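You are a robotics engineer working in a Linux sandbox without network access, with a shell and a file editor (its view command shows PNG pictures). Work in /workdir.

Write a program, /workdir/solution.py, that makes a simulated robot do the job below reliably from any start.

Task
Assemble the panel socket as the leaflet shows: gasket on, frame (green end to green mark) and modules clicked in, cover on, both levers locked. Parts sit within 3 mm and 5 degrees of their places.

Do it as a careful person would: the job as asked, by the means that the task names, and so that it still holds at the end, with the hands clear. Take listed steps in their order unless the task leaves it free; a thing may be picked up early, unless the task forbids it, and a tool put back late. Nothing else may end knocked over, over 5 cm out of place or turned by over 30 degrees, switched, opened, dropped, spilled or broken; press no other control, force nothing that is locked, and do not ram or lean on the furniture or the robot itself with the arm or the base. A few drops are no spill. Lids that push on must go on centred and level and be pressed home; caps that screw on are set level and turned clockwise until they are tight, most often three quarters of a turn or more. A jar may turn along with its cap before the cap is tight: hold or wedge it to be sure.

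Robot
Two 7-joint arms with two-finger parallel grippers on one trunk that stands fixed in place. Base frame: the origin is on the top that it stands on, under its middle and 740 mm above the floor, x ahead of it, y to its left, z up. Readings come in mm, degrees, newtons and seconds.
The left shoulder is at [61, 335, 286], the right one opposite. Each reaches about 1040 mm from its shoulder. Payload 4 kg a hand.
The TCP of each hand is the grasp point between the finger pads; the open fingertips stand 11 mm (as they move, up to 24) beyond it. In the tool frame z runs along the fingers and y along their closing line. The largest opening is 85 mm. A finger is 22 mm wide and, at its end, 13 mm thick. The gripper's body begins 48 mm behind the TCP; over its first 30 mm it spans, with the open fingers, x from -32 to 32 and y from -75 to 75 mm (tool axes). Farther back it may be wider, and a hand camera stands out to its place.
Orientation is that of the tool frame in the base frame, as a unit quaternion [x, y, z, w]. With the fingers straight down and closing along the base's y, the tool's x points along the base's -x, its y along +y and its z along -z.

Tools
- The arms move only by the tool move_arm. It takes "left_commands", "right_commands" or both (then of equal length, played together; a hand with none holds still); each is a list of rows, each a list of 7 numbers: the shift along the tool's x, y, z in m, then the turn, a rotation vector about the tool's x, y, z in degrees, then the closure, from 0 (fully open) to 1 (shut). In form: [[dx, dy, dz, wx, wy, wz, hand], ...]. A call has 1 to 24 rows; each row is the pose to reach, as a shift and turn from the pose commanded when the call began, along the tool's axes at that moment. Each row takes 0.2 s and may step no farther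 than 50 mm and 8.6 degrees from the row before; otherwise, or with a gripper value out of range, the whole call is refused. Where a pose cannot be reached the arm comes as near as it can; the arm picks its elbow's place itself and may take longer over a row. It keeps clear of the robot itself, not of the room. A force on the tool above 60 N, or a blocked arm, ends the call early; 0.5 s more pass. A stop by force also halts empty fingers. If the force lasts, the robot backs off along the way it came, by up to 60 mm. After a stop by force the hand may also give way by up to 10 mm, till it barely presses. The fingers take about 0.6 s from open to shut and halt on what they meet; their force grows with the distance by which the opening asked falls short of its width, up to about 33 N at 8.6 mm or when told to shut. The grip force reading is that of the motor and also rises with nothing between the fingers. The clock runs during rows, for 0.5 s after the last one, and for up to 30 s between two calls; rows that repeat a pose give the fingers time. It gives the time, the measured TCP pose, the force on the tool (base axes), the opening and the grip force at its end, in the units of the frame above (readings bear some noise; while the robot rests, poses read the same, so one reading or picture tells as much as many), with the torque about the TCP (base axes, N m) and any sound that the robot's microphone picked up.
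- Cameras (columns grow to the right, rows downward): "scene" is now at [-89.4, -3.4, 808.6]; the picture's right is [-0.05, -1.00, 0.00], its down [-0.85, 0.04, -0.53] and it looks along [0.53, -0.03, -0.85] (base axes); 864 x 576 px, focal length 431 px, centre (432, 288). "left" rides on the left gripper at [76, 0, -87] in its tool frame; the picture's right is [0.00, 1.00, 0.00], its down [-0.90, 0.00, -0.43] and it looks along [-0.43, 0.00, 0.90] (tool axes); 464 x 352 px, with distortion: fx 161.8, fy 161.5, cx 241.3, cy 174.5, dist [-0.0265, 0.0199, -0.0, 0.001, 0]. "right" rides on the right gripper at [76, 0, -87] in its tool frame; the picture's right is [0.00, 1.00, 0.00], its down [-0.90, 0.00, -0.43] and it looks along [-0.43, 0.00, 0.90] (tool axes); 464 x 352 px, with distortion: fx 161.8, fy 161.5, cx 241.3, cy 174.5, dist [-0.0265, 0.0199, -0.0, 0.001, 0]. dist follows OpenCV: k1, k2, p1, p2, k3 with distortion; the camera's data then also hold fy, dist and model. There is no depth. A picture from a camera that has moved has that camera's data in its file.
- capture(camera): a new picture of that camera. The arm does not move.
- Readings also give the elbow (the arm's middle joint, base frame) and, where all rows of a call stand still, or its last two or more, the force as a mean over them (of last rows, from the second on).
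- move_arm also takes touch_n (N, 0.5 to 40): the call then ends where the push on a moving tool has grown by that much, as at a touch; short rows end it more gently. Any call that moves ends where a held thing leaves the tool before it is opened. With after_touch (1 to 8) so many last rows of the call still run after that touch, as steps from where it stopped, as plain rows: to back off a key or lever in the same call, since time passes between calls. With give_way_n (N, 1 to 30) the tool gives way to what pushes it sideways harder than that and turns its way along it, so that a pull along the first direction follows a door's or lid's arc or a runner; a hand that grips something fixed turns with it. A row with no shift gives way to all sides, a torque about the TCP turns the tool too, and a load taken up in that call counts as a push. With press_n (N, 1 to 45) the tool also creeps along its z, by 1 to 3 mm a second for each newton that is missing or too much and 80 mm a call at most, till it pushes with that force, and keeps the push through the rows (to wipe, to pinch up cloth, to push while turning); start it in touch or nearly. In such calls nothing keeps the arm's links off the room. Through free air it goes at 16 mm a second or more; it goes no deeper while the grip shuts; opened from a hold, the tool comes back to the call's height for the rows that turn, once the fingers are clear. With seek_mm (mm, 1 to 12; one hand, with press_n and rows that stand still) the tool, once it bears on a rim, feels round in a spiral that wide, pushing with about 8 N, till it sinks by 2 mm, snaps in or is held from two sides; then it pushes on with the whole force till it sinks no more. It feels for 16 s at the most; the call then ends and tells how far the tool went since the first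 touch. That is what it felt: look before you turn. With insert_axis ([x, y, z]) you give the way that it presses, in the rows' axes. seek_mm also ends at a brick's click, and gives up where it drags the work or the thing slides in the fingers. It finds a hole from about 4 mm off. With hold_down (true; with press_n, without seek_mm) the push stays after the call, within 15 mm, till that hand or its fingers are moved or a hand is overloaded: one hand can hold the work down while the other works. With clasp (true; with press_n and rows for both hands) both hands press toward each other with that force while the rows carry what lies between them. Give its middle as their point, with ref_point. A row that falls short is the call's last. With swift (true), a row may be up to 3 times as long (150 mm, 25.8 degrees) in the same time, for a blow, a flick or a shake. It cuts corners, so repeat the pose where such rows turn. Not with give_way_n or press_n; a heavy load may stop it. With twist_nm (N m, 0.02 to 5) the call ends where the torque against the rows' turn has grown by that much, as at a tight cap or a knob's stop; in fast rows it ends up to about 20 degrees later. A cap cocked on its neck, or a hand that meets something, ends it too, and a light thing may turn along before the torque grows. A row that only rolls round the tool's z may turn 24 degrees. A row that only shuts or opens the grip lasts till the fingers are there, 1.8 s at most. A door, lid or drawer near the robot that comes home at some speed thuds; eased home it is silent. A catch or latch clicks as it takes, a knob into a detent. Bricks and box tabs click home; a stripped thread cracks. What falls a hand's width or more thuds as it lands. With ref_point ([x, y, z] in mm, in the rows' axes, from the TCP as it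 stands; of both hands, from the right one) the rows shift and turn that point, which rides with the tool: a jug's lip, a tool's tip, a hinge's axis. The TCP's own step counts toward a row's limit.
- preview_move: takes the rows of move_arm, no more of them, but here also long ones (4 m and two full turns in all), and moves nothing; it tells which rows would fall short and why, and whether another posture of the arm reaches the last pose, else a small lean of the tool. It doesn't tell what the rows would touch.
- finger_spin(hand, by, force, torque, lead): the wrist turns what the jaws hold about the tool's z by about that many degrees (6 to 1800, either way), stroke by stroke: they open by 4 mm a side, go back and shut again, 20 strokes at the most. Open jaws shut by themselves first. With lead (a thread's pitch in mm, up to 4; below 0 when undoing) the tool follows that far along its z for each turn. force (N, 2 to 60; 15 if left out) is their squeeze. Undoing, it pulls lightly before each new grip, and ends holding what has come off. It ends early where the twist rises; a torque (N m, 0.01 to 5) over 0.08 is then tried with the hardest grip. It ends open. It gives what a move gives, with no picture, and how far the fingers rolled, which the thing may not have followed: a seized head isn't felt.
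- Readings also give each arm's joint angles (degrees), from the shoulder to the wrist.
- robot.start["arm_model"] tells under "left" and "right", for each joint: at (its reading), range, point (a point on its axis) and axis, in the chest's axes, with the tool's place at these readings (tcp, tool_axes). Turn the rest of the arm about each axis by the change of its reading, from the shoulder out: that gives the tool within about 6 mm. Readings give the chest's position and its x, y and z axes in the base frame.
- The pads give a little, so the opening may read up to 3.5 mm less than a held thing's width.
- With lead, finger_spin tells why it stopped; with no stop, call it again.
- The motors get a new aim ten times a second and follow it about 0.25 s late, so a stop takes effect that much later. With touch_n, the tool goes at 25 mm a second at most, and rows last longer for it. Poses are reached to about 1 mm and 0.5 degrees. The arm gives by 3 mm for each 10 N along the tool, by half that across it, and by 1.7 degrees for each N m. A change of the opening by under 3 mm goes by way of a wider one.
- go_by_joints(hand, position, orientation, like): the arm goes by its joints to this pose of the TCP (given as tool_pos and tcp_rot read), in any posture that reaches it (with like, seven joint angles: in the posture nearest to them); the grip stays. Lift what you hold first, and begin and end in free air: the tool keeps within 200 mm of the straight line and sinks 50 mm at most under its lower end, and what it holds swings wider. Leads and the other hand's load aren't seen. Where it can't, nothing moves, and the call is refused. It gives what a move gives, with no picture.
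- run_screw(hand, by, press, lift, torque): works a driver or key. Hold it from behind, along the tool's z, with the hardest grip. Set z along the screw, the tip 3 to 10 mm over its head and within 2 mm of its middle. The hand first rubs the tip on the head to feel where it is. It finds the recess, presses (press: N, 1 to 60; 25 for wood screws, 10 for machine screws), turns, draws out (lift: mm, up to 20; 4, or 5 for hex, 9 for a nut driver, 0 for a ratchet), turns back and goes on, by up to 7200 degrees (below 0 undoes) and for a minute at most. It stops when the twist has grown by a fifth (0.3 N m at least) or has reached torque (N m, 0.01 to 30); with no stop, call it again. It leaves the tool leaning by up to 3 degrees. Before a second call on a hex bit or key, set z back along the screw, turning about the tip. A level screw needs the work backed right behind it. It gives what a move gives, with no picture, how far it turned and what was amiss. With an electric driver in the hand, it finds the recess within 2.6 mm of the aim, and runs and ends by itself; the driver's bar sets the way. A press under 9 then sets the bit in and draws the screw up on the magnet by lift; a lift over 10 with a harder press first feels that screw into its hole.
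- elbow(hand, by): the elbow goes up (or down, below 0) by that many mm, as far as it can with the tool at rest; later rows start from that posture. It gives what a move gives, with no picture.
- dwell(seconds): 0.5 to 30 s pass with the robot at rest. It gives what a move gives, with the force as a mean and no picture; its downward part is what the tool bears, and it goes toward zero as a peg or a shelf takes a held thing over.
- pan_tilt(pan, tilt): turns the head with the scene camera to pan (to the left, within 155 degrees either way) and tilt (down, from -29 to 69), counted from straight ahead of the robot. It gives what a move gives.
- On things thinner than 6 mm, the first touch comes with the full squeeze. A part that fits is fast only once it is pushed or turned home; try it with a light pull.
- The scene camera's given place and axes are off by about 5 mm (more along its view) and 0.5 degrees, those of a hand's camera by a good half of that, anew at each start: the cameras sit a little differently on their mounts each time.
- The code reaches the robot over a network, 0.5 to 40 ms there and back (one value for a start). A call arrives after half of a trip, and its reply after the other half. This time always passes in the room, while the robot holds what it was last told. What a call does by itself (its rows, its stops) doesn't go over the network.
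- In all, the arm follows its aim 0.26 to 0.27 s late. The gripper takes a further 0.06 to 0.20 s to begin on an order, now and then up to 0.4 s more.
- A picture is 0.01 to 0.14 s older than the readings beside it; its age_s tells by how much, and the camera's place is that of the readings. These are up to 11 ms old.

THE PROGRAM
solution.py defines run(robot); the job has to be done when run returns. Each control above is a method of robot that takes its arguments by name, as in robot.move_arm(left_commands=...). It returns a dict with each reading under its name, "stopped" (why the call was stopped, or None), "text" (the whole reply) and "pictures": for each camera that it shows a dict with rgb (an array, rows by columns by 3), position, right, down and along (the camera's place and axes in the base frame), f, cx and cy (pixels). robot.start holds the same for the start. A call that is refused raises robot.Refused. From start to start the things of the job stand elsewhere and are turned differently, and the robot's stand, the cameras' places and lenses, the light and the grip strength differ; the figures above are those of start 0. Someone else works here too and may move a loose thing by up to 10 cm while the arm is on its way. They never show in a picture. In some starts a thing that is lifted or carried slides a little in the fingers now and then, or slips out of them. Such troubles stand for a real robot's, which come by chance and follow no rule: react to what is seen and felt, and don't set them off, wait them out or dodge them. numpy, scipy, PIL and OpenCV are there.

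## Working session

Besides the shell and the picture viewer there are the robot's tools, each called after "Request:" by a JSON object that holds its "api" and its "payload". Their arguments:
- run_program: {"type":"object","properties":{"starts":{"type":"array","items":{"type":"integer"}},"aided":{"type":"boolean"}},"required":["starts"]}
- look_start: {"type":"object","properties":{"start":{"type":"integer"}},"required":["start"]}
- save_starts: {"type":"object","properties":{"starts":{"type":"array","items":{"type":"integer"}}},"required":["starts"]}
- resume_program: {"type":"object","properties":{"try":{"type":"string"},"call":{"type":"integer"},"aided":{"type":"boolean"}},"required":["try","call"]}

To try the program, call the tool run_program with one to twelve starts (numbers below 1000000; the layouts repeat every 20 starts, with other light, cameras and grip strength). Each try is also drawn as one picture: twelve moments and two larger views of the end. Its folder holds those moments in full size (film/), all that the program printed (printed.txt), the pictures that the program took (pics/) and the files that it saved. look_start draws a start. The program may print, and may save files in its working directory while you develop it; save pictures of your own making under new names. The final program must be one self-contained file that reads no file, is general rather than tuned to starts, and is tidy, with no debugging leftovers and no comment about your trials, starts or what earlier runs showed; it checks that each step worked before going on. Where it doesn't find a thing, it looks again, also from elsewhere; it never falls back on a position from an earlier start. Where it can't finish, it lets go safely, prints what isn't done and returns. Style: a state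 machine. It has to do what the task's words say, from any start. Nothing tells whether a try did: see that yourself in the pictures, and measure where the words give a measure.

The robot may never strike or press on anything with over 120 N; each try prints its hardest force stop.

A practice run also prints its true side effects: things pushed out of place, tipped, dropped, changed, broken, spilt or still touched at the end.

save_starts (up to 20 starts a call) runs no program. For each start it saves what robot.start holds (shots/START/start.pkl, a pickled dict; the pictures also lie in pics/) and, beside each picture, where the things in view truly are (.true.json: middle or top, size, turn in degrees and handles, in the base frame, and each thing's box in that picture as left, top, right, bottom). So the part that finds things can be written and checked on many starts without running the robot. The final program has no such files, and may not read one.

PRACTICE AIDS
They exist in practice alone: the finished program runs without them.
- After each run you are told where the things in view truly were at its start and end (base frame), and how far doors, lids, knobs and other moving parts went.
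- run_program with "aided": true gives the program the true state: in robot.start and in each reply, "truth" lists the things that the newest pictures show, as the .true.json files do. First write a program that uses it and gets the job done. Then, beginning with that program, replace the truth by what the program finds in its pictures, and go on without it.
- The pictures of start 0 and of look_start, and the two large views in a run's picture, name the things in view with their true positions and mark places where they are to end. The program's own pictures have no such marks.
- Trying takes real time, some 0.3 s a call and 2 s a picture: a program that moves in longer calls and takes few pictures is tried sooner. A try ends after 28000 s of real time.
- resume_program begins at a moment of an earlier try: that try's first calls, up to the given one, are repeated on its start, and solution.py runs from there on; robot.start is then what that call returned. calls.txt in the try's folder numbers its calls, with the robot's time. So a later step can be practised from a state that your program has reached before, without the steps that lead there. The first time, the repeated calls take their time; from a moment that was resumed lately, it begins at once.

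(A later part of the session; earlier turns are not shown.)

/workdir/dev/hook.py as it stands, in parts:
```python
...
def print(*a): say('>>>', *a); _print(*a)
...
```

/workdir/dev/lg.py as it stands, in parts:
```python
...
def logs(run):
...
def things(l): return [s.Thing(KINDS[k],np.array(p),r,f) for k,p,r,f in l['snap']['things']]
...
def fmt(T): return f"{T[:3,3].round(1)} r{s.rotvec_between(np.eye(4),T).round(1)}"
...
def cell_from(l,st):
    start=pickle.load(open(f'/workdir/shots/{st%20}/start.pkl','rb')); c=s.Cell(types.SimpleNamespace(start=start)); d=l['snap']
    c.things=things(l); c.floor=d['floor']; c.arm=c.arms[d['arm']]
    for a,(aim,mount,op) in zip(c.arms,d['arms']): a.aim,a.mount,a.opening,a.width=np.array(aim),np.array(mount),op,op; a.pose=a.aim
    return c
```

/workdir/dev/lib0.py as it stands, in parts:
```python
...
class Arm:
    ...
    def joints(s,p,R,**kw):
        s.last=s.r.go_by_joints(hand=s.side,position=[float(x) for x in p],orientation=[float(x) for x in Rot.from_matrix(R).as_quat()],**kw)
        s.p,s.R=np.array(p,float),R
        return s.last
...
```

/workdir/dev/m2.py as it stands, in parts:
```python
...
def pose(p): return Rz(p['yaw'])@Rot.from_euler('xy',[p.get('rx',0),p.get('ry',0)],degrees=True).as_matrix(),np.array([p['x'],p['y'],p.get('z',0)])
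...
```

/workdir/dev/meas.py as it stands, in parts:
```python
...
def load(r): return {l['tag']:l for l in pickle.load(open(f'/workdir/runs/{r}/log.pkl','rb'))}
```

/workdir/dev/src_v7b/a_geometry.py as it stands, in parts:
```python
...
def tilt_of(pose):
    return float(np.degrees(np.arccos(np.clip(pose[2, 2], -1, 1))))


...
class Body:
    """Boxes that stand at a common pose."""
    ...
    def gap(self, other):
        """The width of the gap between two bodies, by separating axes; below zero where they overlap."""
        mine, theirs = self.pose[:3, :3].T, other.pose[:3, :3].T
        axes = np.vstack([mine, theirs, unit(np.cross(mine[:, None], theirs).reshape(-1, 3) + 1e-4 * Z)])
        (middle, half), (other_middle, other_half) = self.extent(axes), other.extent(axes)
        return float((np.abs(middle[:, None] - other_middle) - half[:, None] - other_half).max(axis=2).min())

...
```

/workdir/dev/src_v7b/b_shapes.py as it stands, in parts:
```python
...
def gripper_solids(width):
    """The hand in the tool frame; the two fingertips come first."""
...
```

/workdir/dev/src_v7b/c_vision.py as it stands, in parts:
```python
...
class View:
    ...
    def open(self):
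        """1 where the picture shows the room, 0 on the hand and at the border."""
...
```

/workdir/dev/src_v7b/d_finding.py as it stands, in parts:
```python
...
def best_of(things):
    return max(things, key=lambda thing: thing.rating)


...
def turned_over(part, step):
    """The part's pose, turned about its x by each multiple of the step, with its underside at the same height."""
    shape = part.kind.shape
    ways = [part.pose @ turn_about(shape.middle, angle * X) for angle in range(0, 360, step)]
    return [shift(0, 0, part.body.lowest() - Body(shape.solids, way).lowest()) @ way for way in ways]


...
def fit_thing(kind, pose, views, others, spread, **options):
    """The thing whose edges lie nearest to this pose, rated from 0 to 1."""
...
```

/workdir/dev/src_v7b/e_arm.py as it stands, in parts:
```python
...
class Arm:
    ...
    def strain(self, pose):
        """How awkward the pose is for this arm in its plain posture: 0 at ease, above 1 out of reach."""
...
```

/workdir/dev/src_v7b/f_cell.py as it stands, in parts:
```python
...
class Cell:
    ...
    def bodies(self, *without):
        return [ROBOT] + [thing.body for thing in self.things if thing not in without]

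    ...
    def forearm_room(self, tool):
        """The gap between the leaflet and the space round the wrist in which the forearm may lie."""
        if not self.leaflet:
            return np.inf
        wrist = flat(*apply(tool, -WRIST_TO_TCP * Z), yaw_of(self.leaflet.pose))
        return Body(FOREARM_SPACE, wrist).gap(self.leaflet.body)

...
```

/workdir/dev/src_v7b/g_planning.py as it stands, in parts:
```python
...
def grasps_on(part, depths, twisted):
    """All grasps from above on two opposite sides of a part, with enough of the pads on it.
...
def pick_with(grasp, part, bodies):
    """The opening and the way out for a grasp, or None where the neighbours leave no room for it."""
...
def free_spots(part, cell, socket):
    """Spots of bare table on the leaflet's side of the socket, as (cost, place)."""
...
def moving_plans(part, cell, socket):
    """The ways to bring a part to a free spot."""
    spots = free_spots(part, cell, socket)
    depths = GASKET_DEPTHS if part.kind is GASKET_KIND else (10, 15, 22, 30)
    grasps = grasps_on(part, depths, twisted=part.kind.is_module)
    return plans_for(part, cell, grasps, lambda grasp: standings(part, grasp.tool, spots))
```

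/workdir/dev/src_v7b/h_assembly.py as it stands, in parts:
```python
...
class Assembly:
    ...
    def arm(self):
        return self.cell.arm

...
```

Request:
{"api": "run_program", "payload": {"starts": [46,49,51,52,57,59,40,41], "aided": true}}

```text
start 46: the program ran to its end; ended at 712 s after 476 calls; force stops 0; side effects: none; picture: runs/027_start46/film.png
truly, at the start (base frame, mm): gasket middle [326.0, 190.0, 17.0], turned 129.0 degrees; socket cover middle [241.0, 35.0, 31.0], turned -85.0 degrees; module frame middle [351.0, -54.0, 11.0], turned -50.0 degrees; orange power module middle [698.0, -237.0, 17.0], turned -146.0 degrees; white signal module middle [629.0, -27.0, 17.0], turned 70.0 degrees; blue air module middle [486.0, 128.0, 17.0], turned -173.0 degrees; white signal module middle [602.0, -288.0, 17.0], turned -102.0 degrees; purple data module middle [562.0, 86.0, 17.0], turned 180.0 degrees; yellow brake module middle [463.0, -94.0, 17.0], turned 83.0 degrees; right locking lever middle [408.0, 87.0, 52.0], turned to 45.0 degrees (shut 0.0, open 45.0); leaflet middle [269.0, -264.0, 133.0], turned 135.0 degrees; left locking lever middle [511.0, -16.0, 52.0], turned to 45.0 degrees (shut 0.0, open 45.0); ribbed parts board middle [261.0, 136.0, 7.0], turned 129.0 degrees; module stand middle [605.0, -152.0, 6.0], turned 135.0 degrees
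truly, at the end (base frame, mm): gasket middle [459.0, 36.0, 65.0], turned 135.0 degrees; socket cover middle [460.0, 35.0, 88.0], turned -45.0 degrees; module frame middle [459.0, 36.0, 75.0], turned 135.0 degrees; orange power module middle [491.0, 4.0, 84.0], turned -45.0 degrees; blue air module middle [466.0, 29.0, 84.0], turned 135.0 degrees; white signal module middle [453.0, 42.0, 84.0], turned -45.0 degrees; purple data module middle [441.0, 54.0, 84.0], turned -45.0 degrees; yellow brake module middle [428.0, 67.0, 84.0], turned 135.0 degrees; connector hood middle [494.0, -719.0, 28.0], turned 140.0 degrees
truly, parts that move: right locking lever turns from 0 (shut) to 45 (open) degrees: 45 at the start, -0 to 45 on the way, 0 at the end; left locking lever turns from 0 (shut) to 45 (open) degrees: 45 at the start, -0 to 45 on the way, -0 at the end
insert: the cover doesn't go in
The socket is assembled.
troubles 1 moves 0 cpu113 404 MB

start 49: the program ran to its end; ended at 1868 s after 1055 calls; force stops 0; side effects: none; picture: runs/027_start49/film.png
truly, at the start (base frame, mm): gasket middle [287.0, 188.0, 17.0], turned 135.0 degrees; socket cover middle [113.0, 116.0, 30.0], turned 147.0 degrees; module frame middle [559.0, 55.0, 11.0], turned 134.0 degrees; orange power module middle [560.0, -271.0, 17.0], turned -132.0 degrees; white signal module middle [525.0, -31.0, 17.0], turned -12.0 degrees; blue air module middle [455.0, -181.0, 17.0], turned -64.0 degrees; white signal module middle [326.0, 54.0, 17.0], turned -113.0 degrees; purple data module middle [316.0, -89.0, 17.0], turned 100.0 degrees; yellow brake module middle [412.0, -82.0, 17.0], turned 88.0 degrees; right locking lever middle [408.0, 87.0, 52.0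], turned to 45.0 degrees (shut 0.0, open 45.0); left locking lever middle [511.0, -17.0, 52.0], turned to 45.0 degrees (shut 0.0, open 45.0); leaflet middle [228.0, -247.0, 133.0], turned 131.0 degrees; ribbed parts board middle [227.0, 128.0, 7.0], turned 135.0 degrees; module stand middle [605.0, -152.0, 6.0], turned 135.0 degrees
truly, at the end (base frame, mm): gasket middle [460.0, 35.0, 65.0], turned 135.0 degrees; socket cover middle [124.0, 11.0, 28.0], turned 159.0 degrees; module frame middle [459.0, 36.0, 75.0], turned 135.0 degrees; orange power module middle [491.0, 4.0, 84.0], turned -45.0 degrees; white signal module middle [453.0, 42.0, 84.0], turned -46.0 degrees; blue air module middle [466.0, 29.0, 84.0], turned -45.0 degrees; white signal module middle [478.0, 17.0, 84.0], turned -45.0 degrees; purple data module middle [441.0, 54.0, 84.0], turned 135.0 degrees; yellow brake module middle [428.0, 67.0, 84.0], turned 135.0 degrees; connector hood middle [494.0, -719.0, 28.0], turned 140.0 degrees
truly, parts that move: right locking lever turns from 0 (shut) to 45 (open) degrees: 45 at the start, 45 to 45 on the way, 45 at the end; left locking lever turns from 0 (shut) to 45 (open) degrees: 45 at the start, 45 to 45 on the way, 45 at the end
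insert: the right arm was stopped on its way
look: the white module is no longer where it was
set_down: the right arm was stopped on its way
insert: the right arm was stopped on its way
approach: there is no way to take the cover
approach: there is no way to take the cover
approach: there is no way to take the cover
approach: there is no way to take the cover
approach: there is no way to take the cover
approach: there is no way to take the cover
approach: there is no way to take the cover
approach: there is no way to take the cover
approach: there is no way to take the cover
approach: there is no way to take the cover
approach: there is no way to take the cover
approach: there is no way to take the cover
approach: there is no way to take the cover
approach: there is no way to take the cover
approach: there is no way to take the cover
approach: there is no way to take the cover
approach: there is no way to take the cover
approach: there is no way to take the cover
approach: there is no way to take the cover
approach: there is no way to take the cover
approach: there is no way to take the cover
approach: there is no way to take the cover
approach: there is no way to take the cover
approach: there is no way to take the cover
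approach: there is no way to take the cover
approach: there is no way to take the cover
Not done: cover, lever at the green end, lever at the plain end
troubles 30 moves 26 cpu416 395 MB

start 51: the program ran to its end; ended at 708 s after 455 calls; force stops 0; side effects: none; picture: runs/027_start51/film.png
truly, at the start (base frame, mm): gasket middle [272.0, 256.0, 17.0], turned 145.0 degrees; socket cover middle [303.0, -8.0, 21.0], turned 81.0 degrees; module frame middle [455.0, 168.0, 18.0], turned -122.0 degrees; orange power module middle [401.0, -108.0, 17.0], turned -23.0 degrees; white signal module middle [585.0, 1.0, 17.0], turned 11.0 degrees; blue air module middle [466.0, -131.0, 17.0], turned 32.0 degrees; white signal module middle [663.0, -56.0, 17.0], turned -31.0 degrees; purple data module middle [502.0, -97.0, 17.0], turned 103.0 degrees; yellow brake module middle [514.0, -313.0, 17.0], turned 86.0 degrees; right locking lever middle [408.0, 87.0, 52.0], turned to 45.0 degrees (shut 0.0, open 45.0); leaflet middle [285.0, -306.0, 133.0], turned 133.0 degrees; left locking lever middle [511.0, -17.0, 52.0], turned to 45.0 degrees (shut 0.0, open 45.0); module stand middle [605.0, -152.0, 6.0], turned 135.0 degrees; ribbed parts board middle [223.0, 186.0, 7.0], turned 145.0 degrees
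truly, at the end (base frame, mm): gasket middle [459.0, 36.0, 65.0], turned 135.0 degrees; socket cover middle [460.0, 36.0, 88.0], turned 135.0 degrees; module frame middle [459.0, 36.0, 75.0], turned 135.0 degrees; orange power module middle [491.0, 4.0, 84.0], turned -45.0 degrees; white signal module middle [453.0, 42.0, 84.0], turned 136.0 degrees; blue air module middle [466.0, 29.0, 84.0], turned 135.0 degrees; purple data module middle [441.0, 54.0, 84.0], turned 136.0 degrees; yellow brake module middle [428.0, 66.0, 84.0], turned 135.0 degrees; connector hood middle [494.0, -719.0, 28.0], turned 140.0 degrees
truly, parts that move: right locking lever turns from 0 (shut) to 45 (open) degrees: 45 at the start, -0 to 45 on the way, -0 at the end; left locking lever turns from 0 (shut) to 45 (open) degrees: 45 at the start, -0 to 45 on the way, 0 at the end
The socket is assembled.
troubles 0 moves 0 cpu103 394 MB

start 52: the program ran to its end; ended at 638 s after 418 calls; force stops 0; side effects: none; picture: runs/027_start52/film.png
truly, at the start (base frame, mm): gasket middle [720.0, 114.0, 17.0], turned 39.0 degrees; socket cover middle [640.0, 339.0, 23.0], turned 15.0 degrees; module frame middle [668.0, 181.0, 25.0], turned 39.0 degrees; orange power module middle [259.0, -25.0, 17.0], turned -64.0 degrees; white signal module middle [466.0, 189.0, 17.0], turned 128.0 degrees; blue air module middle [396.0, -225.0, 17.0], turned -148.0 degrees; white signal module middle [231.0, -87.0, 17.0], turned -164.0 degrees; purple data module middle [416.0, -32.0, 17.0], turned -126.0 degrees; yellow brake module middle [489.0, 111.0, 17.0], turned 177.0 degrees; leaflet middle [319.0, 321.0, 133.0], turned 50.0 degrees; left locking lever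 middle [478.0, -17.0, 52.0], turned to 45.0 degrees (shut 0.0, open 45.0); module stand middle [343.0, -110.0, 6.0], turned 45.0 degrees; right locking lever middle [582.0, 87.0, 52.0], turned to 45.0 degrees (shut 0.0, open 45.0); ribbed parts board middle [667.0, 180.0, 7.0], turned 39.0 degrees
truly, at the end (base frame, mm): socket cover middle [531.0, 35.0, 88.0], turned 45.0 degrees
truly, parts that move: left locking lever turns from 0 (shut) to 45 (open) degrees: 45 at the start, -0 to 45 on the way, -0 at the end; right locking lever turns from 0 (shut) to 45 (open) degrees: 45 at the start, -0 to 45 on the way, 0 at the end
The socket is assembled.
troubles 0 moves 0 cpu99 400 MB

start 57: the program ran to its end; ended at 731 s after 503 calls; force stops 0; side effects: none; picture: runs/027_start57/film.png
truly, at the start (base frame, mm): gasket middle [357.0, 193.0, 17.0], turned 137.0 degrees; socket cover middle [382.0, -37.0, 21.0], turned -110.0 degrees; module frame middle [266.0, 173.0, 23.0], turned 150.0 degrees; orange power module middle [545.0, -386.0, 17.0], turned -66.0 degrees; white signal module middle [658.0, -28.0, 17.0], turned 30.0 degrees; blue air module middle [733.0, -324.0, 17.0], turned 53.0 degrees; white signal module middle [598.0, 21.0, 17.0], turned -24.0 degrees; purple data module middle [534.0, -292.0, 17.0], turned 117.0 degrees; yellow brake module middle [438.0, -148.0, 17.0], turned -176.0 degrees; leaflet middle [222.0, -238.0, 133.0], turned 134.0 degrees; right locking lever middle [478.0, 16.0, 52.0], turned to 45.0 degrees (shut 0.0, open 45.0); ribbed parts board middle [299.0, 131.0, 7.0], turned 137.0 degrees; left locking lever middle [582.0, -87.0, 52.0], turned to 45.0 degrees (shut 0.0, open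 45.0)
truly, at the end (base frame, mm): gasket middle [530.0, -35.0, 65.0], turned -45.0 degrees; socket cover middle [530.0, -36.0, 88.0], turned 135.0 degrees; module frame middle [529.0, -34.0, 75.0], turned 135.0 degrees; orange power module middle [561.0, -66.0, 84.0], turned -44.0 degrees; white signal module middle [524.0, -29.0, 84.0], turned -45.0 degrees; blue air module middle [537.0, -42.0, 84.0], turned 136.0 degrees; white signal module middle [549.0, -54.0, 84.0], turned -45.0 degrees; purple data module middle [512.0, -17.0, 84.0], turned 135.0 degrees; yellow brake module middle [499.0, -4.0, 84.0], turned -45.0 degrees
truly, parts that move: right locking lever turns from 0 (shut) to 45 (open) degrees: 45 at the start, -0 to 45 on the way, 0 at the end; left locking lever turns from 0 (shut) to 45 (open) degrees: 45 at the start, -0 to 45 on the way, -0 at the end
The socket is assembled.
troubles 0 moves 0 cpu103 392 MB

start 59: the program ran to its end; ended at 721 s after 456 calls; force stops 0; side effects: none; picture: runs/027_start59/film.png
truly, at the start (base frame, mm): gasket middle [626.0, 316.0, 17.0], turned 14.0 degrees; socket cover middle [568.0, 480.0, 35.0], turned -152.0 degrees; module frame middle [607.0, 399.0, 25.0], turned 14.0 degrees; orange power module middle [304.0, 213.0, 17.0], turned -51.0 degrees; white signal module middle [197.0, -55.0, 17.0], turned -59.0 degrees; blue air module middle [382.0, 113.0, 17.0], turned 147.0 degrees; white signal module middle [272.0, 256.0, 17.0], turned -159.0 degrees; purple data module middle [397.0, 22.0, 17.0], turned 172.0 degrees; yellow brake module middle [563.0, 221.0, 17.0], turned -9.0 degrees; left locking lever middle [408.0, 125.0, 52.0], turned to 45.0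 degrees (shut 0.0, open 45.0); leaflet middle [287.0, 519.0, 133.0], turned 32.0 degrees; module stand middle [272.0, 32.0, 6.0], turned 45.0 degrees; right locking lever middle [512.0, 229.0, 52.0], turned to 45.0 degrees (shut 0.0, open 45.0); ribbed parts board middle [606.0, 399.0, 7.0], turned 14.0 degrees
truly, at the end (base frame, mm): socket cover middle [460.0, 177.0, 88.0], turned -135.0 degrees; leaflet middle [287.0, 519.0, 133.0], turned 32.0 degrees
truly, parts that move: left locking lever turns from 0 (shut) to 45 (open) degrees: 45 at the start, -0 to 45 on the way, -0 at the end; right locking lever turns from 0 (shut) to 45 (open) degrees: 45 at the start, -0 to 45 on the way, -0 at the end
The socket is assembled.
troubles 0 moves 0 cpu105 385 MB

start 40: the program ran to its end; ended at 679 s after 465 calls; force stops 0; side effects: none; picture: runs/027_start40/film.png
truly, at the start (base frame, mm): gasket middle [708.0, 126.0, 17.0], turned 70.0 degrees; socket cover middle [589.0, 178.0, 31.0], turned 150.0 degrees; module frame middle [412.0, 131.0, 11.0], turned 118.0 degrees; orange power module middle [319.0, -18.0, 17.0], turned -146.0 degrees; white signal module middle [375.0, -233.0, 17.0], turned -140.0 degrees; blue air module middle [247.0, 36.0, 17.0], turned -89.0 degrees; white signal module middle [504.0, 56.0, 17.0], turned 135.0 degrees; purple data module middle [440.0, -167.0, 17.0], turned -130.0 degrees; yellow brake module middle [157.0, -214.0, 17.0], turned -170.0 degrees; left locking lever middle [408.0, -87.0, 52.0], turned to 45.0 degrees (shut 0.0, open 45.0); right locking lever middle [511.0, 16.0, 52.0], turned to 45.0 degrees (shut 0.0, open 45.0); leaflet middle [224.0, 241.0, 133.0], turned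 48.0 degrees; module stand middle [272.0, -180.0, 6.0], turned 45.0 degrees; ribbed parts board middle [628.0, 155.0, 7.0], turned 70.0 degrees
truly, at the end (base frame, mm): socket cover middle [460.0, -35.0, 88.0], turned 45.0 degrees
truly, parts that move: left locking lever turns from 0 (shut) to 45 (open) degrees: 45 at the start, -0 to 45 on the way, 0 at the end; right locking lever turns from 0 (shut) to 45 (open) degrees: 45 at the start, -0 to 45 on the way, -0 at the end
The socket is assembled.
troubles 0 moves 0 cpu108 401 MB

start 41: the program ran to its end; ended at 701 s after 469 calls; force stops 0; side effects: none; picture: runs/027_start41/film.png
truly, at the start (base frame, mm): gasket middle [711.0, 214.0, 17.0], turned 45.0 degrees; socket cover middle [590.0, 334.0, 35.0], turned 45.0 degrees; module frame middle [651.0, 275.0, 25.0], turned 45.0 degrees; orange power module middle [279.0, 73.0, 17.0], turned -141.0 degrees; white signal module middle [524.0, 143.0, 17.0], turned -31.0 degrees; blue air module middle [222.0, -27.0, 17.0], turned 8.0 degrees; white signal module middle [405.0, 162.0, 17.0], turned 147.0 degrees; purple data module middle [179.0, 30.0, 17.0], turned 155.0 degrees; yellow brake module middle [694.0, 89.0, 17.0], turned -8.0 degrees; left locking lever middle [478.0, -17.0, 52.0], turned to 45.0 degrees (shut 0.0, open 45.0); leaflet middle [335.0, 354.0, 133.0], turned 51.0 degrees; module stand middle [343.0, -110.0, 6.0], turned 45.0 degrees; right locking lever middle [582.0, 87.0, 52.0], turned to 45.0 degrees (shut 0.0, open 45.0); ribbed parts board middle [650.0, 274.0, 7.0], turned 45.0 degrees
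truly, at the end (base frame, mm): socket cover middle [531.0, 35.0, 88.0], turned 45.0 degrees
truly, parts that move: left locking lever turns from 0 (shut) to 45 (open) degrees: 45 at the start, -0 to 45 on the way, -0 at the end; right locking lever turns from 0 (shut) to 45 (open) degrees: 45 at the start, -0 to 45 on the way, -0 at the end
The socket is assembled.
troubles 0 moves 0 cpu105 386 MB
```

```bash
cd /workdir; grep -v "fit calibrate\|press \|down to" runs/027_start49/dev.txt | cut -c1-230 | head -150
```

```text
[16 30s]     fit locate 0.79 [0. 0. 0.] r[ 0. -0. -0.]
[29 52s] located [459.4  35.    0. ] r[ -0.    0.  134.8] [0.44, 0.46] [array([2., 1.])]
[67 110s] socket [459.8  35.6   0. ] r[ -0.    0.  135.2] ['[-1.3  0.9  2.5] r[ 0.2  0.3 -0.4]', '[-1.1 -0.3 -2.5] r[-0.2  0.  -0.1]'] gfowbwpyc
[105 189s] survey soc0.44[0 0] lea0.46[-31 415] boa0.55[230  99] sta0.73[-235   31] fra0.61[-58 -83] cov0.74[303 187] gas0.67[230  14] ora0.66[-288  146] yel0.59[-49 117] blu0.52[-150  157] pur0.57[ 14 190] whi0.65[107  80]
[105 189s] CHOOSE gasket cpu72
[127 226s]     found 0.18 t0 err[ -8.3 -13.1   0.1] tilt0 | 0.16 t5 err[  2.1 124.    2.5] tilt0 | 0.15 t93 err[ 44.6  26.6 102.9] tilt0
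[139 267s]     found 0.46 t0 err[ 0.1 -0.4 -0. ] tilt0 | 0.04 t3 err[-27.2 -30.5   2.7] tilt0
[139 267s]    search -> CHOOSE 
[139 267s] CHOOSE gasket cpu124
[147 278s]   look gasket 0.86 [230.  14.  16.] tilt0 err[-0.6  0.  -0.5] tilt0 2
[149 282s]   plan right INSERT cost0.7 g0.6 p0.0 w52.0 open68.0 d7.0 lean0 slide[0. 0. 0.]
[151 284s]     fit grasp 0.83 [-0.4  0.2 -0. ] r[ 0. -0. -0.]
[156 291s]     in hand [-0.2  0.1  0.2] r[ 0.  -0.9 -0.2] w51.9 sup0.89/0.89 err[-0.4 -0.3 -0.1] tilt0
[160 296s]     in hand [-0.   0.1  0.2] r[ 0.  -0.1 -0. ] w51.9 sup0.79/0.79 err[ 0.  -0.4 -0.9] tilt1
[173 310s]     fit check 0.73 [-0.5  0.4 -1.4] r[ 0.2  0.6 -0.1]
[173 310s]    check -> CHOOSE err[-0.2  0.6 -0.5] tilt0
[173 310s] CHOOSE frame cpu127
[181 317s]   look frame 0.72 [-59. -84.  11.] tilt0 err[ 1.5 -1.5 -0.1] tilt0 2
[183 325s]   plan right INSERT cost2.3 g1.5 p0.5 w36.6 open52.6 d12.0 lean15 slide[0. 0. 0.]
[185 326s]     fit grasp 0.77 [-0.8  0.5 -0. ] r[-0.   0.   0.4]
[190 334s]     in hand [0.9 0.2 0.2] r[ 0.1 -0.1  0. ] w36.6 sup0.71/0.71 err[ 2.1 -1.8 -0.5] tilt0
[194 337s]     in hand [-0.1 -0.   0.1] r[-0.   0.  -0.1] w36.6 sup0.74/0.74 err[ 2.1 -2.5 -0.4] tilt0
[207 356s]     move_arm snap 
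[208 357s]   pressed CHECK True
[216 364s]     fit check 0.69 [-0.3 -0.  -0.9] r[ 0.3 -0.2  0.3]
[216 364s]    check -> CHOOSE err[ 0.8 -0.4  0. ] tilt0
[216 364s] CHOOSE orange module cpu133
[224 372s]   look orange module 0.82 [-288.  147.   17.] tilt0 err[ 0.4 -0.6 -0.1] tilt0 2
[226 376s]   plan right INSERT cost0.1 g0.0 p0.0 w15.0 open31.0 d11.0 lean0 slide[0. 0. 0.]
[228 377s]     fit grasp 0.80 [ 0.  -0.3 -0. ] r[ 0.   0.  -0.3]
[233 385s]     in hand [-0.5  0.1  0. ] r[ 0.  -0.5  0. ] w14.8 sup0.86/0.86 err[-0.5 -0.2 -0.4] tilt0
[237 390s]     in hand [0.1 0.  0. ] r[-0.1  0.2  0. ] w14.8 sup0.75/0.75 err[ 0.3 -0.9 -0.1] tilt0
[241 399s]     move_arm snap it sank and bears again, or is held from two sides; the comm
[241 399s]     seek to -0.2 [-1.2 -1.7  5.7] [-0.5  0.6]
[249 410s]   pressed CHOOSE True
[249 410s] CHOOSE white module cpu135
[257 417s]   look white module 0.80 [108.  81.  17.] tilt0 err[ 0.7  0.2 -0. ] tilt0 2
[259 422s]   plan right INSERT cost0.1 g0.1 p0.0 w30.0 open46.0 d11.0 lean0 slide[0. 0. 0.]
[261 423s]     fit grasp 0.86 [-0.5  0.  -0. ] r[0.  0.  0.8]
[266 431s]     in hand [0.2 0.2 0.1] r[ 0.  -1.3 -0. ] w29.9 sup0.77/0.77 err[ 0.1 -0.4 -0.2] tilt0
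[270 436s]     in hand [ 0.2 -0.1  0. ] r[ 0.1  0.2 -0. ] w29.9 sup0.69/0.69 err[ 0.2  0.5 -0.5] tilt1
[273 441s]     move_arm  the force on the tool changed by as much as was asked; the c
[274 444s]     move_arm  it sank and bears again, or is held from two sides; the comm
[274 444s]     seek to 9.7 [-1.6 -1.8  6.3] [-0.2  0.4]
[281 454s]     move_arm snap 
[282 455s]   pressed CHOOSE True
[282 455s] CHOOSE blue module cpu139
[290 463s]   look blue module 0.63 [-149.  157.   17.] tilt0 err[ 0.1  0.  -0.1] tilt0 2
[292 466s]   plan right INSERT cost0.1 g0.1 p0.0 w30.0 open46.0 d11.0 lean0 slide[0. 0. 0.]
[294 468s]     fit grasp 0.83 [-0.7 -0.2 -0. ] r[-0.   0.   0.2]
[299 476s]     in hand [0.9 0.1 0.1] r[-0.  -2.2  0. ] w29.8 sup0.72/0.72 err[-0.   0.9  0.8] tilt0
[301 478s]     LOST t: 478.3 left_tool_pos: [229.2, 692.7, 380.0] left_tcp_rot: [0.977, -0.215, 0.0, 0.0] left_force: [-0.2, 0.0, -0.1] left_wrist_torque: [-0.05, 0.01, -0.01] left_width: 85.2 left_finger_force: 0.1 left_joint ang
[301 478s]     move_arm  the held thing left the tool; the commanded pose is now the 
[301 478s] >>> insert: the right arm was stopped on its way
[309 491s]    recover -> CHOOSE 
[309 491s] CHOOSE blue module cpu141
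[329 518s]     found 0.47 t0 err[-0.2 -0.4 -0.1] tilt0
[341 554s]     found 0.60 t0 err[-0.5 -0.2 -0.1] tilt0
[341 554s]    search -> ORIENT 
[341 554s]   look blue module 0.60 [-119.  124.   17.] tilt0 err[-0.5 -0.2 -0.1] tilt0 3
[343 558s]   plan right INSERT cost0.2 g0.1 p0.0 w30.0 open46.0 d11.0 lean0 slide[0. 0. 0.]
[345 559s]     fit grasp 0.85 [-0.1 -0.4 -0. ] r[ 0.   0.  -1.3]
[350 566s]     in hand [0.2 0.1 0.1] r[-0.  -1.8  0. ] w29.9 sup0.79/0.79 err[-0.3 -0.1  0.1] tilt0
[354 570s]     in hand [0.2 0.2 0.1] r[-0.1 -0.8  0. ] w29.9 sup0.71/0.71 err[ 0.1  0.1 -0. ] tilt2
[363 584s]     move_arm snap 
[364 585s]   pressed CHOOSE True
[364 585s] CHOOSE white module cpu168
[372 594s]     found 0.28 t0 err[ 0.5 -0.3  0. ] tilt0 | 0.06 t90 err[-78.8 -16.2   1.5] tilt0 | 0.05 t26 err[  6.6 -74.5   8.9] tilt0
[372 594s] >>> look: the white module is no longer where it was
[379 609s]    recover -> CHOOSE 
[379 609s] CHOOSE white module cpu172
[399 636s]     found 0.29 t0 err[ 3.3 -2.   0. ] tilt0 | 0.13 t153 err[-97.1  45.  -43. ] tilt0 | 0.07 t84 err[-121.4   84.   -48.8] tilt0
[411 680s]     found 0.41 t0 err[ 0.  -0.1 -0.1] tilt0 | 0.00 t36 err[31.1 12.  14.6] tilt0
[411 680s]    search -> ORIENT 
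[411 680s]     holes [-0. -0.  1.] None
[415 687s]     holes [-0. -0.  1.] None
[415 687s]     holes [0.2 1.  0. ] None
[423 702s]     holes [0.2 1.  0. ] None
[423 702s]     holes [-0.2 -1.  -0. ] 0.066
[423 702s]     holes [-0.2 -1.  -0. ] 0.066
[423 702s]     holes [ 0.  0. -1.] None
[423 702s]   look white module 0.41 [-92.   0.  15.] tilt90 err[-0.3  2.  -2.1] tilt0 5
[429 723s]   plan right SET_DOWN cost13.9 g4.7 p2.5 w28.800774853970104 open44.800774853970104 d22.0 lean60 slide[ 18.4 -18.4   0. ]
[431 724s]     fit grasp 0.47 [-0.7  0.  -1.3] r[ 0.   0.3 -0. ]
[438 736s]     in hand [-0.4 -0.2 -0. ] r[-0.   0.1 -0.1] w14.6 sup0.36/0.48 err[-0.3  0.  -3.9] tilt1
[440 738s]     LOST t: 738.1 left_tool_pos: [229.1, 692.1, 380.1] left_tcp_rot: [0.976, -0.217, -0.001, 0.001] left_force: [0.5, 0.3, 0.9] left_wrist_torque: [0.0, 0.02, -0.03] left_width: 85.2 left_finger_force: 0.0 left_joint an
[440 738s]     move_arm  the held thing left the tool; the commanded pose is now the 
[440 738s] >>> set_down: the right arm was stopped on its way
[448 750s]    recover -> CHOOSE 
[448 750s] CHOOSE white module cpu230
[481 804s]     found 0.79 t0 err[-0.2 -0.3 -0. ] tilt0
[493 847s]     found 0.77 t0 err[ 0.  -0.1 -0.1] tilt0
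[493 847s]    search -> ORIENT 
[493 847s]   look white module 0.77 [-118.   -2.   17.] tilt0 err[ 0.  -0.1 -0.1] tilt0 3
[495 854s]   plan right INSERT cost0.6 g0.5 p0.0 w15.0 open31.0 d11.0 lean15 slide[0. 0. 0.]
[497 855s]     fit grasp 0.82 [-0.   0.1  0. ] r[ 0.  -0.   0.1]
[502 862s]     in hand [-0.2  0.2  0. ] r[ 0.1 -0.6  0. ] w14.7 sup0.88/0.88 err[ 0.3 -0.2 -0.5] tilt0
[506 867s]     in hand [ 0.2 -0.  -0. ] r[-0.   0.4 -0. ] w14.7 sup0.81/0.81 err[ 0.5 -0.1 -0.3] tilt1
[514 877s]     move_arm  the force on the tool changed by as much as was asked; the c
[515 894s]     seek to 11.4 [-0.5 -1.2  7.7] [-0.2  0. ]
[522 906s]     move_arm snap 
[523 906s]   pressed CHOOSE True
[523 906s] CHOOSE purple module cpu279
[533 916s]   look purple module 0.55 [ 14. 190.  17.] tilt0 err[ 0.1 -0.7 -0. ] tilt0 2
[535 921s]   plan right INSERT cost0.2 g0.0 p0.0 w15.0 open31.0 d11.0 lean0 slide[0. 0. 0.]
[537 922s]     fit grasp 0.83 [ 0.2  0.2 -0. ] r[-0.  -0.   0.2]
[542 930s]     in hand [-0.2  0.   0. ] r[ 0.  -0.3  0. ] w14.4 sup0.81/0.81 err[-0.2 -0.2  0.2] tilt1
[546 934s]     in hand [0.5 0.1 0. ] r[ 0.1 -0.6  0. ] w14.4 sup0.80/0.80 err[-0.3  0.2 -0.6] tilt1
[557 951s]     move_arm snap 
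[558 952s]   pressed CHOOSE True
[558 952s] CHOOSE yellow module cpu281
[568 962s]   look yellow module 0.80 [-49. 117.  17.] tilt0 err[ 0.  -0.3 -0.1] tilt0 2
[570 967s]   plan right INSERT cost0.1 g0.0 p0.0 w15.0 open31.0 d11.0 lean0 slide[0. 0. 0.]
[572 968s]     fit grasp 0.90 [ 0.1  0.2 -0. ] r[ 0.  -0.   1.8]
[578 976s]     in hand [-0.3 -0.   0. ] r[-0.  -0.2  0. ] w14.9 sup0.87/0.87 err[-0.1 -0.2 -0.6] tilt0
[582 980s]     in hand [ 0.5 -0.   0. ] r[-0.1 -0.3 -0. ] w14.6 sup0.88/0.88 err[ 0.5 -0.2 -0.7] tilt1
[594 998s]     move_arm snap 
[595 998s]   pressed CHOOSE True
[595 998s] CHOOSE cover cpu285
[603 1009s]   look cover 0.85 [303. 187.  28.] tilt8 err[ 0.1  0.4 -1.9] tilt8 2
[606 1017s]   plan right INSERT cost0.2 g0.0 p0.0 w52.0 open68.0 d26.0 lean8 slide[0. 0. 0.]
[608 1018s]     fit grasp 0.87 [-0.1 -0.  -0. ] r[-0.   0.   0.1]
[613 1027s]     in hand [-0.   0.2 -0. ] r[ 0.  -0.4  0.1] w52.0 sup0.88/0.88 err[-0.1  0.1 -1.3] tilt9
[615 1029s]     LOST t: 1029.3 left_tool_pos: [229.5, 692.9, 379.7] left_tcp_rot: [0.976, -0.216, -0.002, 0.001] left_force: [0.9, -1.4, -0.9] left_wrist_torque: [0.04, -0.02, -0.01] left_width: 85.2 left_finger_force: 0.0 left_jo
[615 1029s]     move_arm  the held thing left the tool; the commanded pose is now the 
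[615 1029s] >>> insert: the right arm was stopped on its way
[623 1042s]    recover -> CHOOSE 
[623 1042s] CHOOSE cover cpu290
[644 1070s]     found 0.58 t163 err[ 0.5 -0.5 -1.1] tilt164 | 0.02 t118 err[ 32.2 293.7  37. ] tilt164 | 0.01 t5 err[249.9  97.7  -2.2] tilt164
[656 1116s]     found 0.66 t163 err[ 0.4  0.  -0.5] tilt164 | 0.00 t0 err[ -1.  -58.   -8.9] tilt164
[656 1116s]    search -> ORIENT 
[656 1116s]   look cover 0.66 [221. 254.  27.] tilt163 err[ 0.4  0.  -0.5] tilt164 3
[656 1116s] >>> approach: there is no way to take the cover
[662 1136s]    recover -> CHOOSE 
[662 1136s] CHOOSE cover cpu336
[671 1150s]   look cover 0.66 [221. 254.  28.] tilt163 err[ 0.5  0.  -0.3] tilt164 2
[671 1150s] >>> approach: there is no way to take the cover
[677 1166s]    recover -> CHOOSE 
[677 1166s] CHOOSE cover cpu340
[688 1182s]   look cover 0.68 [221. 254.  28.] tilt163 err[ 0.4  0.2 -0. ] tilt164 2
[688 1182s] >>> approach: there is no way to take the cover
[695 1198s]    recover -> CHOOSE 
[695 1198s] CHOOSE cover cpu344
[704 1212s]   look cover 0.68 [221. 254.  28.] tilt163 err[ 0.4  0.2 -0. ] tilt164 2
[704 1212s] >>> approach: there is no way to take the cover
[711 1229s]    recover -> CHOOSE 
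[711 1229s] CHOOSE cover cpu348
[720 1243s]   look cover 0.67 [221. 254.  28.] tilt163 err[0.2 0.  0. ] tilt164 2
[720 1243s] >>> approach: there is no way to take the cover
[726 1258s]    recover -> CHOOSE 
```

View /workdir/runs/027_start49/film.png

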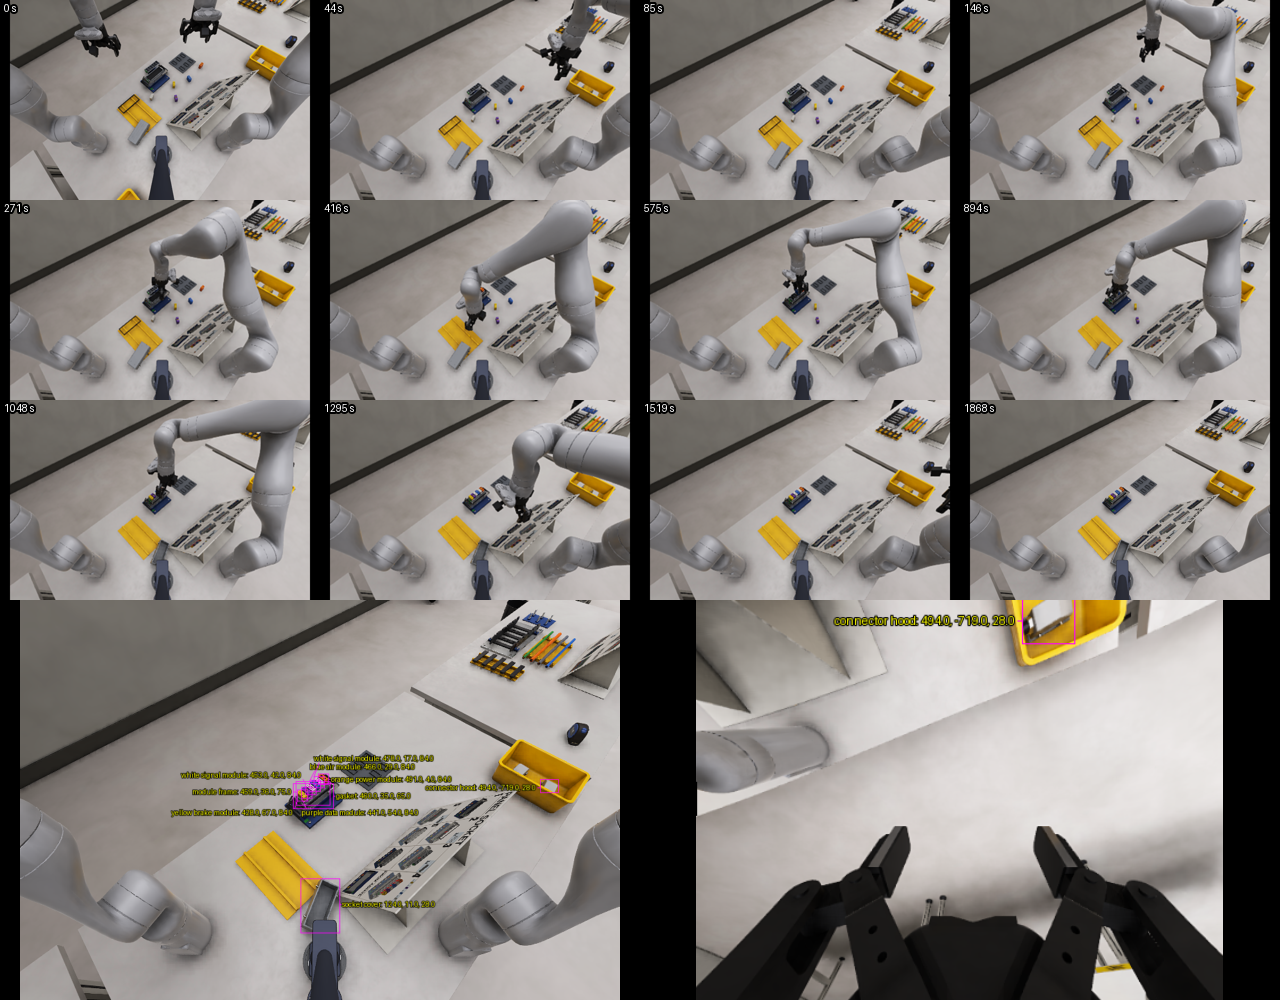

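```bash
cd /workdir/dev; export OMP_NUM_THREADS=1; cat > y2.py <<'EOF'
from lg import *
import collections
run,calls=sys.argv[1],int(sys.argv[2])
L=logs(run); l=[x for x in L if x['calls']<=calls][-1]
c=cell_from(l,int(run.split('start')[1])); c.leaflet=c.things[1]; part=c.things[l['snap']['part']]
if len(sys.argv)>3: part.pose=s.best_of(s.fit_thing(part.kind,w,[x['view'] for x in L if x['calls']<=calls][-2:],c.bodies(part),s.LEVEL) for w in s.turned_over(part,180)).pose
print(part.kind.name,fmt(part.pose),part.middle)
depths = s.GASKET_DEPTHS if part.kind is s.GASKET_KIND else (10, 15, 22, 30)
G=list(s.grasps_on(part,depths,part.kind.is_module)); print(len(G))
cnt=collections.Counter(); B=c.bodies(part); spots=s.free_spots(part,c,c.things[0]); print(spots)
for g in G:
    tool=part.pose@g.tool; lean=round(180-s.tilt_of(tool))
    st=min(a.strain(tool) for a in c.arms); fr=c.forearm_room(tool)
    hand=s.Body(s.gripper_solids(g.width),tool); gaps=[hand.gap(b) for b in B]; k=int(np.argmin(gaps))
    why='strain' if st>=1 else 'gap '+(['robot']+[t.kind.name for t in c.things if t is not part])[k] if min(gaps)<0 else 'pick' if not s.pick_with(g,part,B) else 'forearm' if fr<=5 else 'ok'
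    cnt[(why,lean)]+=1
for k in sorted(cnt): print(k,cnt[k])
t0=time.time(); P=s.moving_plans(part,c,c.things[0]); print(len(P),time.time()-t0)
for p in P[:5]: print(p.arm.side,round(p.cost,1),fmt(p.goal))
EOF
python3 y2.py 027_start49 688
```

```text
cover [122.3   6.   46. ] r[ 31.8 171.4  24.8] [124.5  11.   27.7]
360
[(np.float64(2.5135059914769733), array([371.8, -88.5,   0.1])), (np.float64(2.634593065502646), array([318.6, -35.6,   0. ])), (np.float64(3.6839327153475123), array([ 425.2, -176.7,    0.1]))]
('gap leaflet', 17) 4
('gap leaflet', 22) 12
('gap leaflet', 33) 21
('gap leaflet', 46) 37
('gap leaflet', 60) 40
('gap robot', 17) 36
('gap robot', 22) 28
('gap robot', 23) 40
('gap robot', 33) 19
('gap robot', 35) 40
('gap robot', 46) 3
('gap robot', 48) 40
('gap robot', 62) 34
('strain', 62) 6
0 1.2568800449371338
```

```bash
cd /workdir; grep -n "LOST" -B3 runs/02*/dev.txt | grep -v "fit grasp" | sed 's/left_tool_pos.*left_joint an[a-z]*//' | cut -c1-220 | grep LOST; echo; grep -A25 "CHOOSE cover" runs/027_start46/dev.txt | cut -c1-200 | head -60
```

```text
runs/026_start26/dev.txt:50:[242 395s]     LOST t: 395.1 : [-80.0, 12.9, -19.9, 79.0, 4.4, 88.8, 85.4] left_elbow: [68.2, 420.7, 700.1] right_tool_pos: [524.5, -35.9, 143.8] right_tcp_rot: [0.515, 0.857, 0.002, -0.004] r
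runs/027_start49/dev.txt:73:[301 478s]     LOST t: 478.3 : [-66.5, 11.8, -1.7, 79.6, 0.4, 88.5, 89.6] left_elbow: [90.5, 410.2, 700.5] right_tool_pos: [466.1, 3.5, 163.8] right_tcp_rot: [0.397, 0.918, 0.007, -0.021] righ
runs/027_start49/dev.txt:110:[440 738s]     LOST t: 738.1 : [-64.4, 11.8, 0.9, 79.7, -0.1, 88.6, 90.5] left_elbow: [92.4, 411.0, 696.2] right_tool_pos: [549.0, -73.6, 186.3] right_tcp_rot: [0.552, 0.666, 0.32, -0.388] ri
runs/027_start49/dev.txt:159:[615 1029s]     LOST t: 1029.3 : [-62.0, 11.8, 3.9, 79.8, -0.6, 88.6, 90.8] left_elbow: [96.1, 408.4, 698.9] right_tool_pos: [307.0, 70.2, 138.6] right_tcp_rot: [0.339, 0.94, -0.018, 0.026] r

[355 520s] CHOOSE cover cpu103
[363 527s]   look cover 0.90 [155. 155.  30.] tilt9 err[-0.5 -0.1 -1.2] tilt9 2
[365 535s]   plan right INSERT cost0.2 g0.0 p0.0 w52.0 open68.0 d22.0 lean9 slide[0. 0. 0.]
[367 536s]     fit grasp 0.95 [-0.2  0.1  0. ] r[-0. -0. -0.]
[373 545s]     in hand [-4.3  0.1  6.2] r[ 0.  -9.1  0. ] w52.1 sup0.41/0.63 err[ 1.  -2.3  6.4] tilt9
[377 550s]     in hand [ 0.  -0.3 -0. ] r[-0.   0.4 -0.2] w52.1 sup0.74/0.74 err[ 2.3 -1.7  6.5] tilt8
[385 560s]     move_arm  the force on the tool changed by as much as was asked; the c
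[385 560s]     down to 8.5 [ 1.1 -0.4 -1.8] [ 0.2 -0.2]
[386 567s]     move_arm  it sank and bears again, or is held from two sides; the comm
[386 567s]     seek to 7.3 [-0.1 -1.   6.1] [-0.6  0.3]
[389 569s]     in hand [-0.8 -1.1 -0. ] r[-0.2  0.2 -0.5] w52.1 sup0.78/0.78 err[ 0.5 -2.   5.2] tilt0
[397 579s]     move_arm  the force on the tool changed by as much as was asked; the c
[397 579s]     down to 8.3 [ 0.1 -0.7 -2.1] [-1.   0.6]
[398 596s]     seek to 6.4 [0.7 0.1 6. ] [-1.1  1. ]
[399 597s] >>> insert: the cover doesn't go in
[400 598s]    recover -> SET_DOWN 
[404 603s]     in hand [-0.4  0.1 -0. ] r[0.  0.5 0.1] w51.9 sup0.55/0.55 err[ 0.1 -2.5  4.9] tilt2
[406 606s]     move_arm  the force on the tool changed by as much as was asked; the c
[408 608s]    set_down -> LOOK 
[416 615s]   look cover 0.72 [-24. 147.  19.] tilt0 err[-0.2  0.7 -1.8] tilt0 2
[418 619s]   plan right INSERT cost0.0 g0.0 p0.0 w52.0 open68.0 d26.0 lean0 slide[0. 0. 0.]
[420 620s]     fit grasp 0.95 [-0.   0.1  0. ] r[-0.   0.  -0.1]
[426 630s]     in hand [-0.2  0.  -0.1] r[-0.  0.  0.] w52.0 sup0.89/0.89 err[-0.4  0.4 -1.8] tilt0
[430 633s]     in hand [ 0.1 -0.1  0. ] r[0.  0.2 0.1] w52.0 sup0.89/0.89 err[ 0.2  0.6 -1.4] tilt1
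[433 639s]     down to 0.4 [-0.3  0.  -2.1] [0.1 0.3]
[438 645s]     press 16.9 [ 0.1  0.8 -0.5]
```

```bash
cd /workdir; sed -n '608,622p' runs/027_start49/calls.txt | cut -c1-400; grep -a "LOST" runs/027_start49/dev.txt | cut -c330-900; cd dev; cat > y3.py <<'EOF'
import pickle,numpy as np
J=pickle.load(open('/workdir/runs/027_start49/joints.pkl','rb'))
for j in J:
    if 606<=j[0]<=618 or 296<=j[0]<=303: print(j[0],j[1],j[3][0],j[3][1],j[3][2])
EOF
python3 y3.py
```

```text
608 1018.3 s capture
609 1021.3 s move_arm
610 1022.7 s move_arm
611 1025.7 s move_arm
612 1026.7 s dwell
613 1026.7 s capture
614 1026.8 s preview_move
615 1029.3 s move_arm
616 1030.3 s dwell
617 1031.3 s move_arm
618 1032.4 s move_arm
619 1032.8 s preview_move
620 1038.1 s move_arm
621 1040.4 s move_arm
622 1041.4 s move_arm
66.1, 3.5, 163.8] right_tcp_rot: [0.397, 0.918, 0.007, -0.021] right_force: [-1.9, 1.0, 0.0 [-149.8  156.9   98.4] r[-177.5   30.1    0. ] [-27.1  18.3 163.8] insert
549.0, -73.6, 186.3] right_tcp_rot: [0.552, 0.666, 0.32, -0.388] right_force: [0.0, -0.1, 0 [-133.7    7.9   80.7] r[141.5 -33.6  81.8] [-140.3   14.7  186.3] set_down
pos: [307.0, 70.2, 138.6] right_tcp_rot: [0.339, 0.94, -0.018, 0.026] right_force: [1.8, -1. [305.  186.9  93.8] r[-177.8  -18.4   13.2] [132.8  83.1 138.6] insert
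296 move_arm [455.0, -181.2, 46.5] [0.53, 0.848, 0.0, -0.001] [-2.8, 43.0, -34.7, 109.5, 37.4, 39.5, 61.3]
297 move_arm [455.3, -181.8, 97.7] [0.531, 0.848, 0.0, -0.002] [-6.2, 37.9, -39.5, 107.1, 32.3, 46.7, 65.6]
298 dwell [455.2, -181.8, 97.6] [0.53, 0.848, 0.0, -0.001] [-6.1, 37.9, -39.5, 107.1, 32.3, 46.7, 65.6]
301 move_arm [466.1, 3.5, 163.8] [0.397, 0.918, 0.007, -0.021] [13.3, 45.0, -46.0, 80.6, 30.6, 67.7, 71.1]
302 dwell [467.7, 0.6, 164.2] [0.399, 0.917, 0.007, -0.02] [13.0, 44.9, -45.9, 80.8, 30.6, 67.6, 71.1]
303 move_arm [467.5, 1.6, 164.2] [0.399, 0.917, 0.007, -0.02] [13.1, 45.0, -45.9, 80.7, 30.6, 67.6, 71.0]
606 move_arm [106.0, 123.1, 92.2] [0.284, 0.956, -0.032, 0.062] [60.4, 47.5, -46.7, 95.3, 42.9, 63.3, 23.7]
607 dwell [106.1, 123.0, 92.3] [0.284, 0.956, -0.032, 0.062] [60.4, 47.5, -46.7, 95.3, 42.9, 63.3, 23.7]
609 move_arm [111.9, 117.6, 40.5] [0.28, 0.957, -0.035, 0.063] [61.5, 51.9, -43.1, 98.0, 47.0, 57.3, 21.3]
610 move_arm [111.7, 118.1, 40.7] [0.281, 0.957, -0.032, 0.066] [61.8, 51.7, -42.9, 98.2, 47.3, 57.1, 20.8]
611 move_arm [110.5, 118.2, 93.1] [0.281, 0.957, -0.033, 0.067] [60.4, 46.9, -46.1, 95.9, 42.6, 63.2, 24.5]
612 dwell [110.5, 118.1, 92.9] [0.281, 0.957, -0.034, 0.067] [60.4, 47.0, -46.1, 96.0, 42.6, 63.2, 24.5]
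615 move_arm [307.0, 70.2, 138.6] [0.339, 0.94, -0.018, 0.026] [30.5, 43.5, -50.5, 93.3, 39.4, 64.4, 47.5]
616 dwell [302.8, 72.5, 139.1] [0.335, 0.942, -0.016, 0.024] [30.8, 43.4, -50.7, 93.4, 39.3, 64.3, 47.5]
617 move_arm [302.8, 72.5, 139.1] [0.335, 0.942, -0.016, 0.024] [30.8, 43.4, -50.7, 93.4, 39.3, 64.3, 47.5]
618 move_arm [303.4, 72.1, 169.5] [0.335, 0.942, -0.016, 0.024] [30.0, 41.1, -52.2, 91.2, 37.0, 68.0, 49.5]
```

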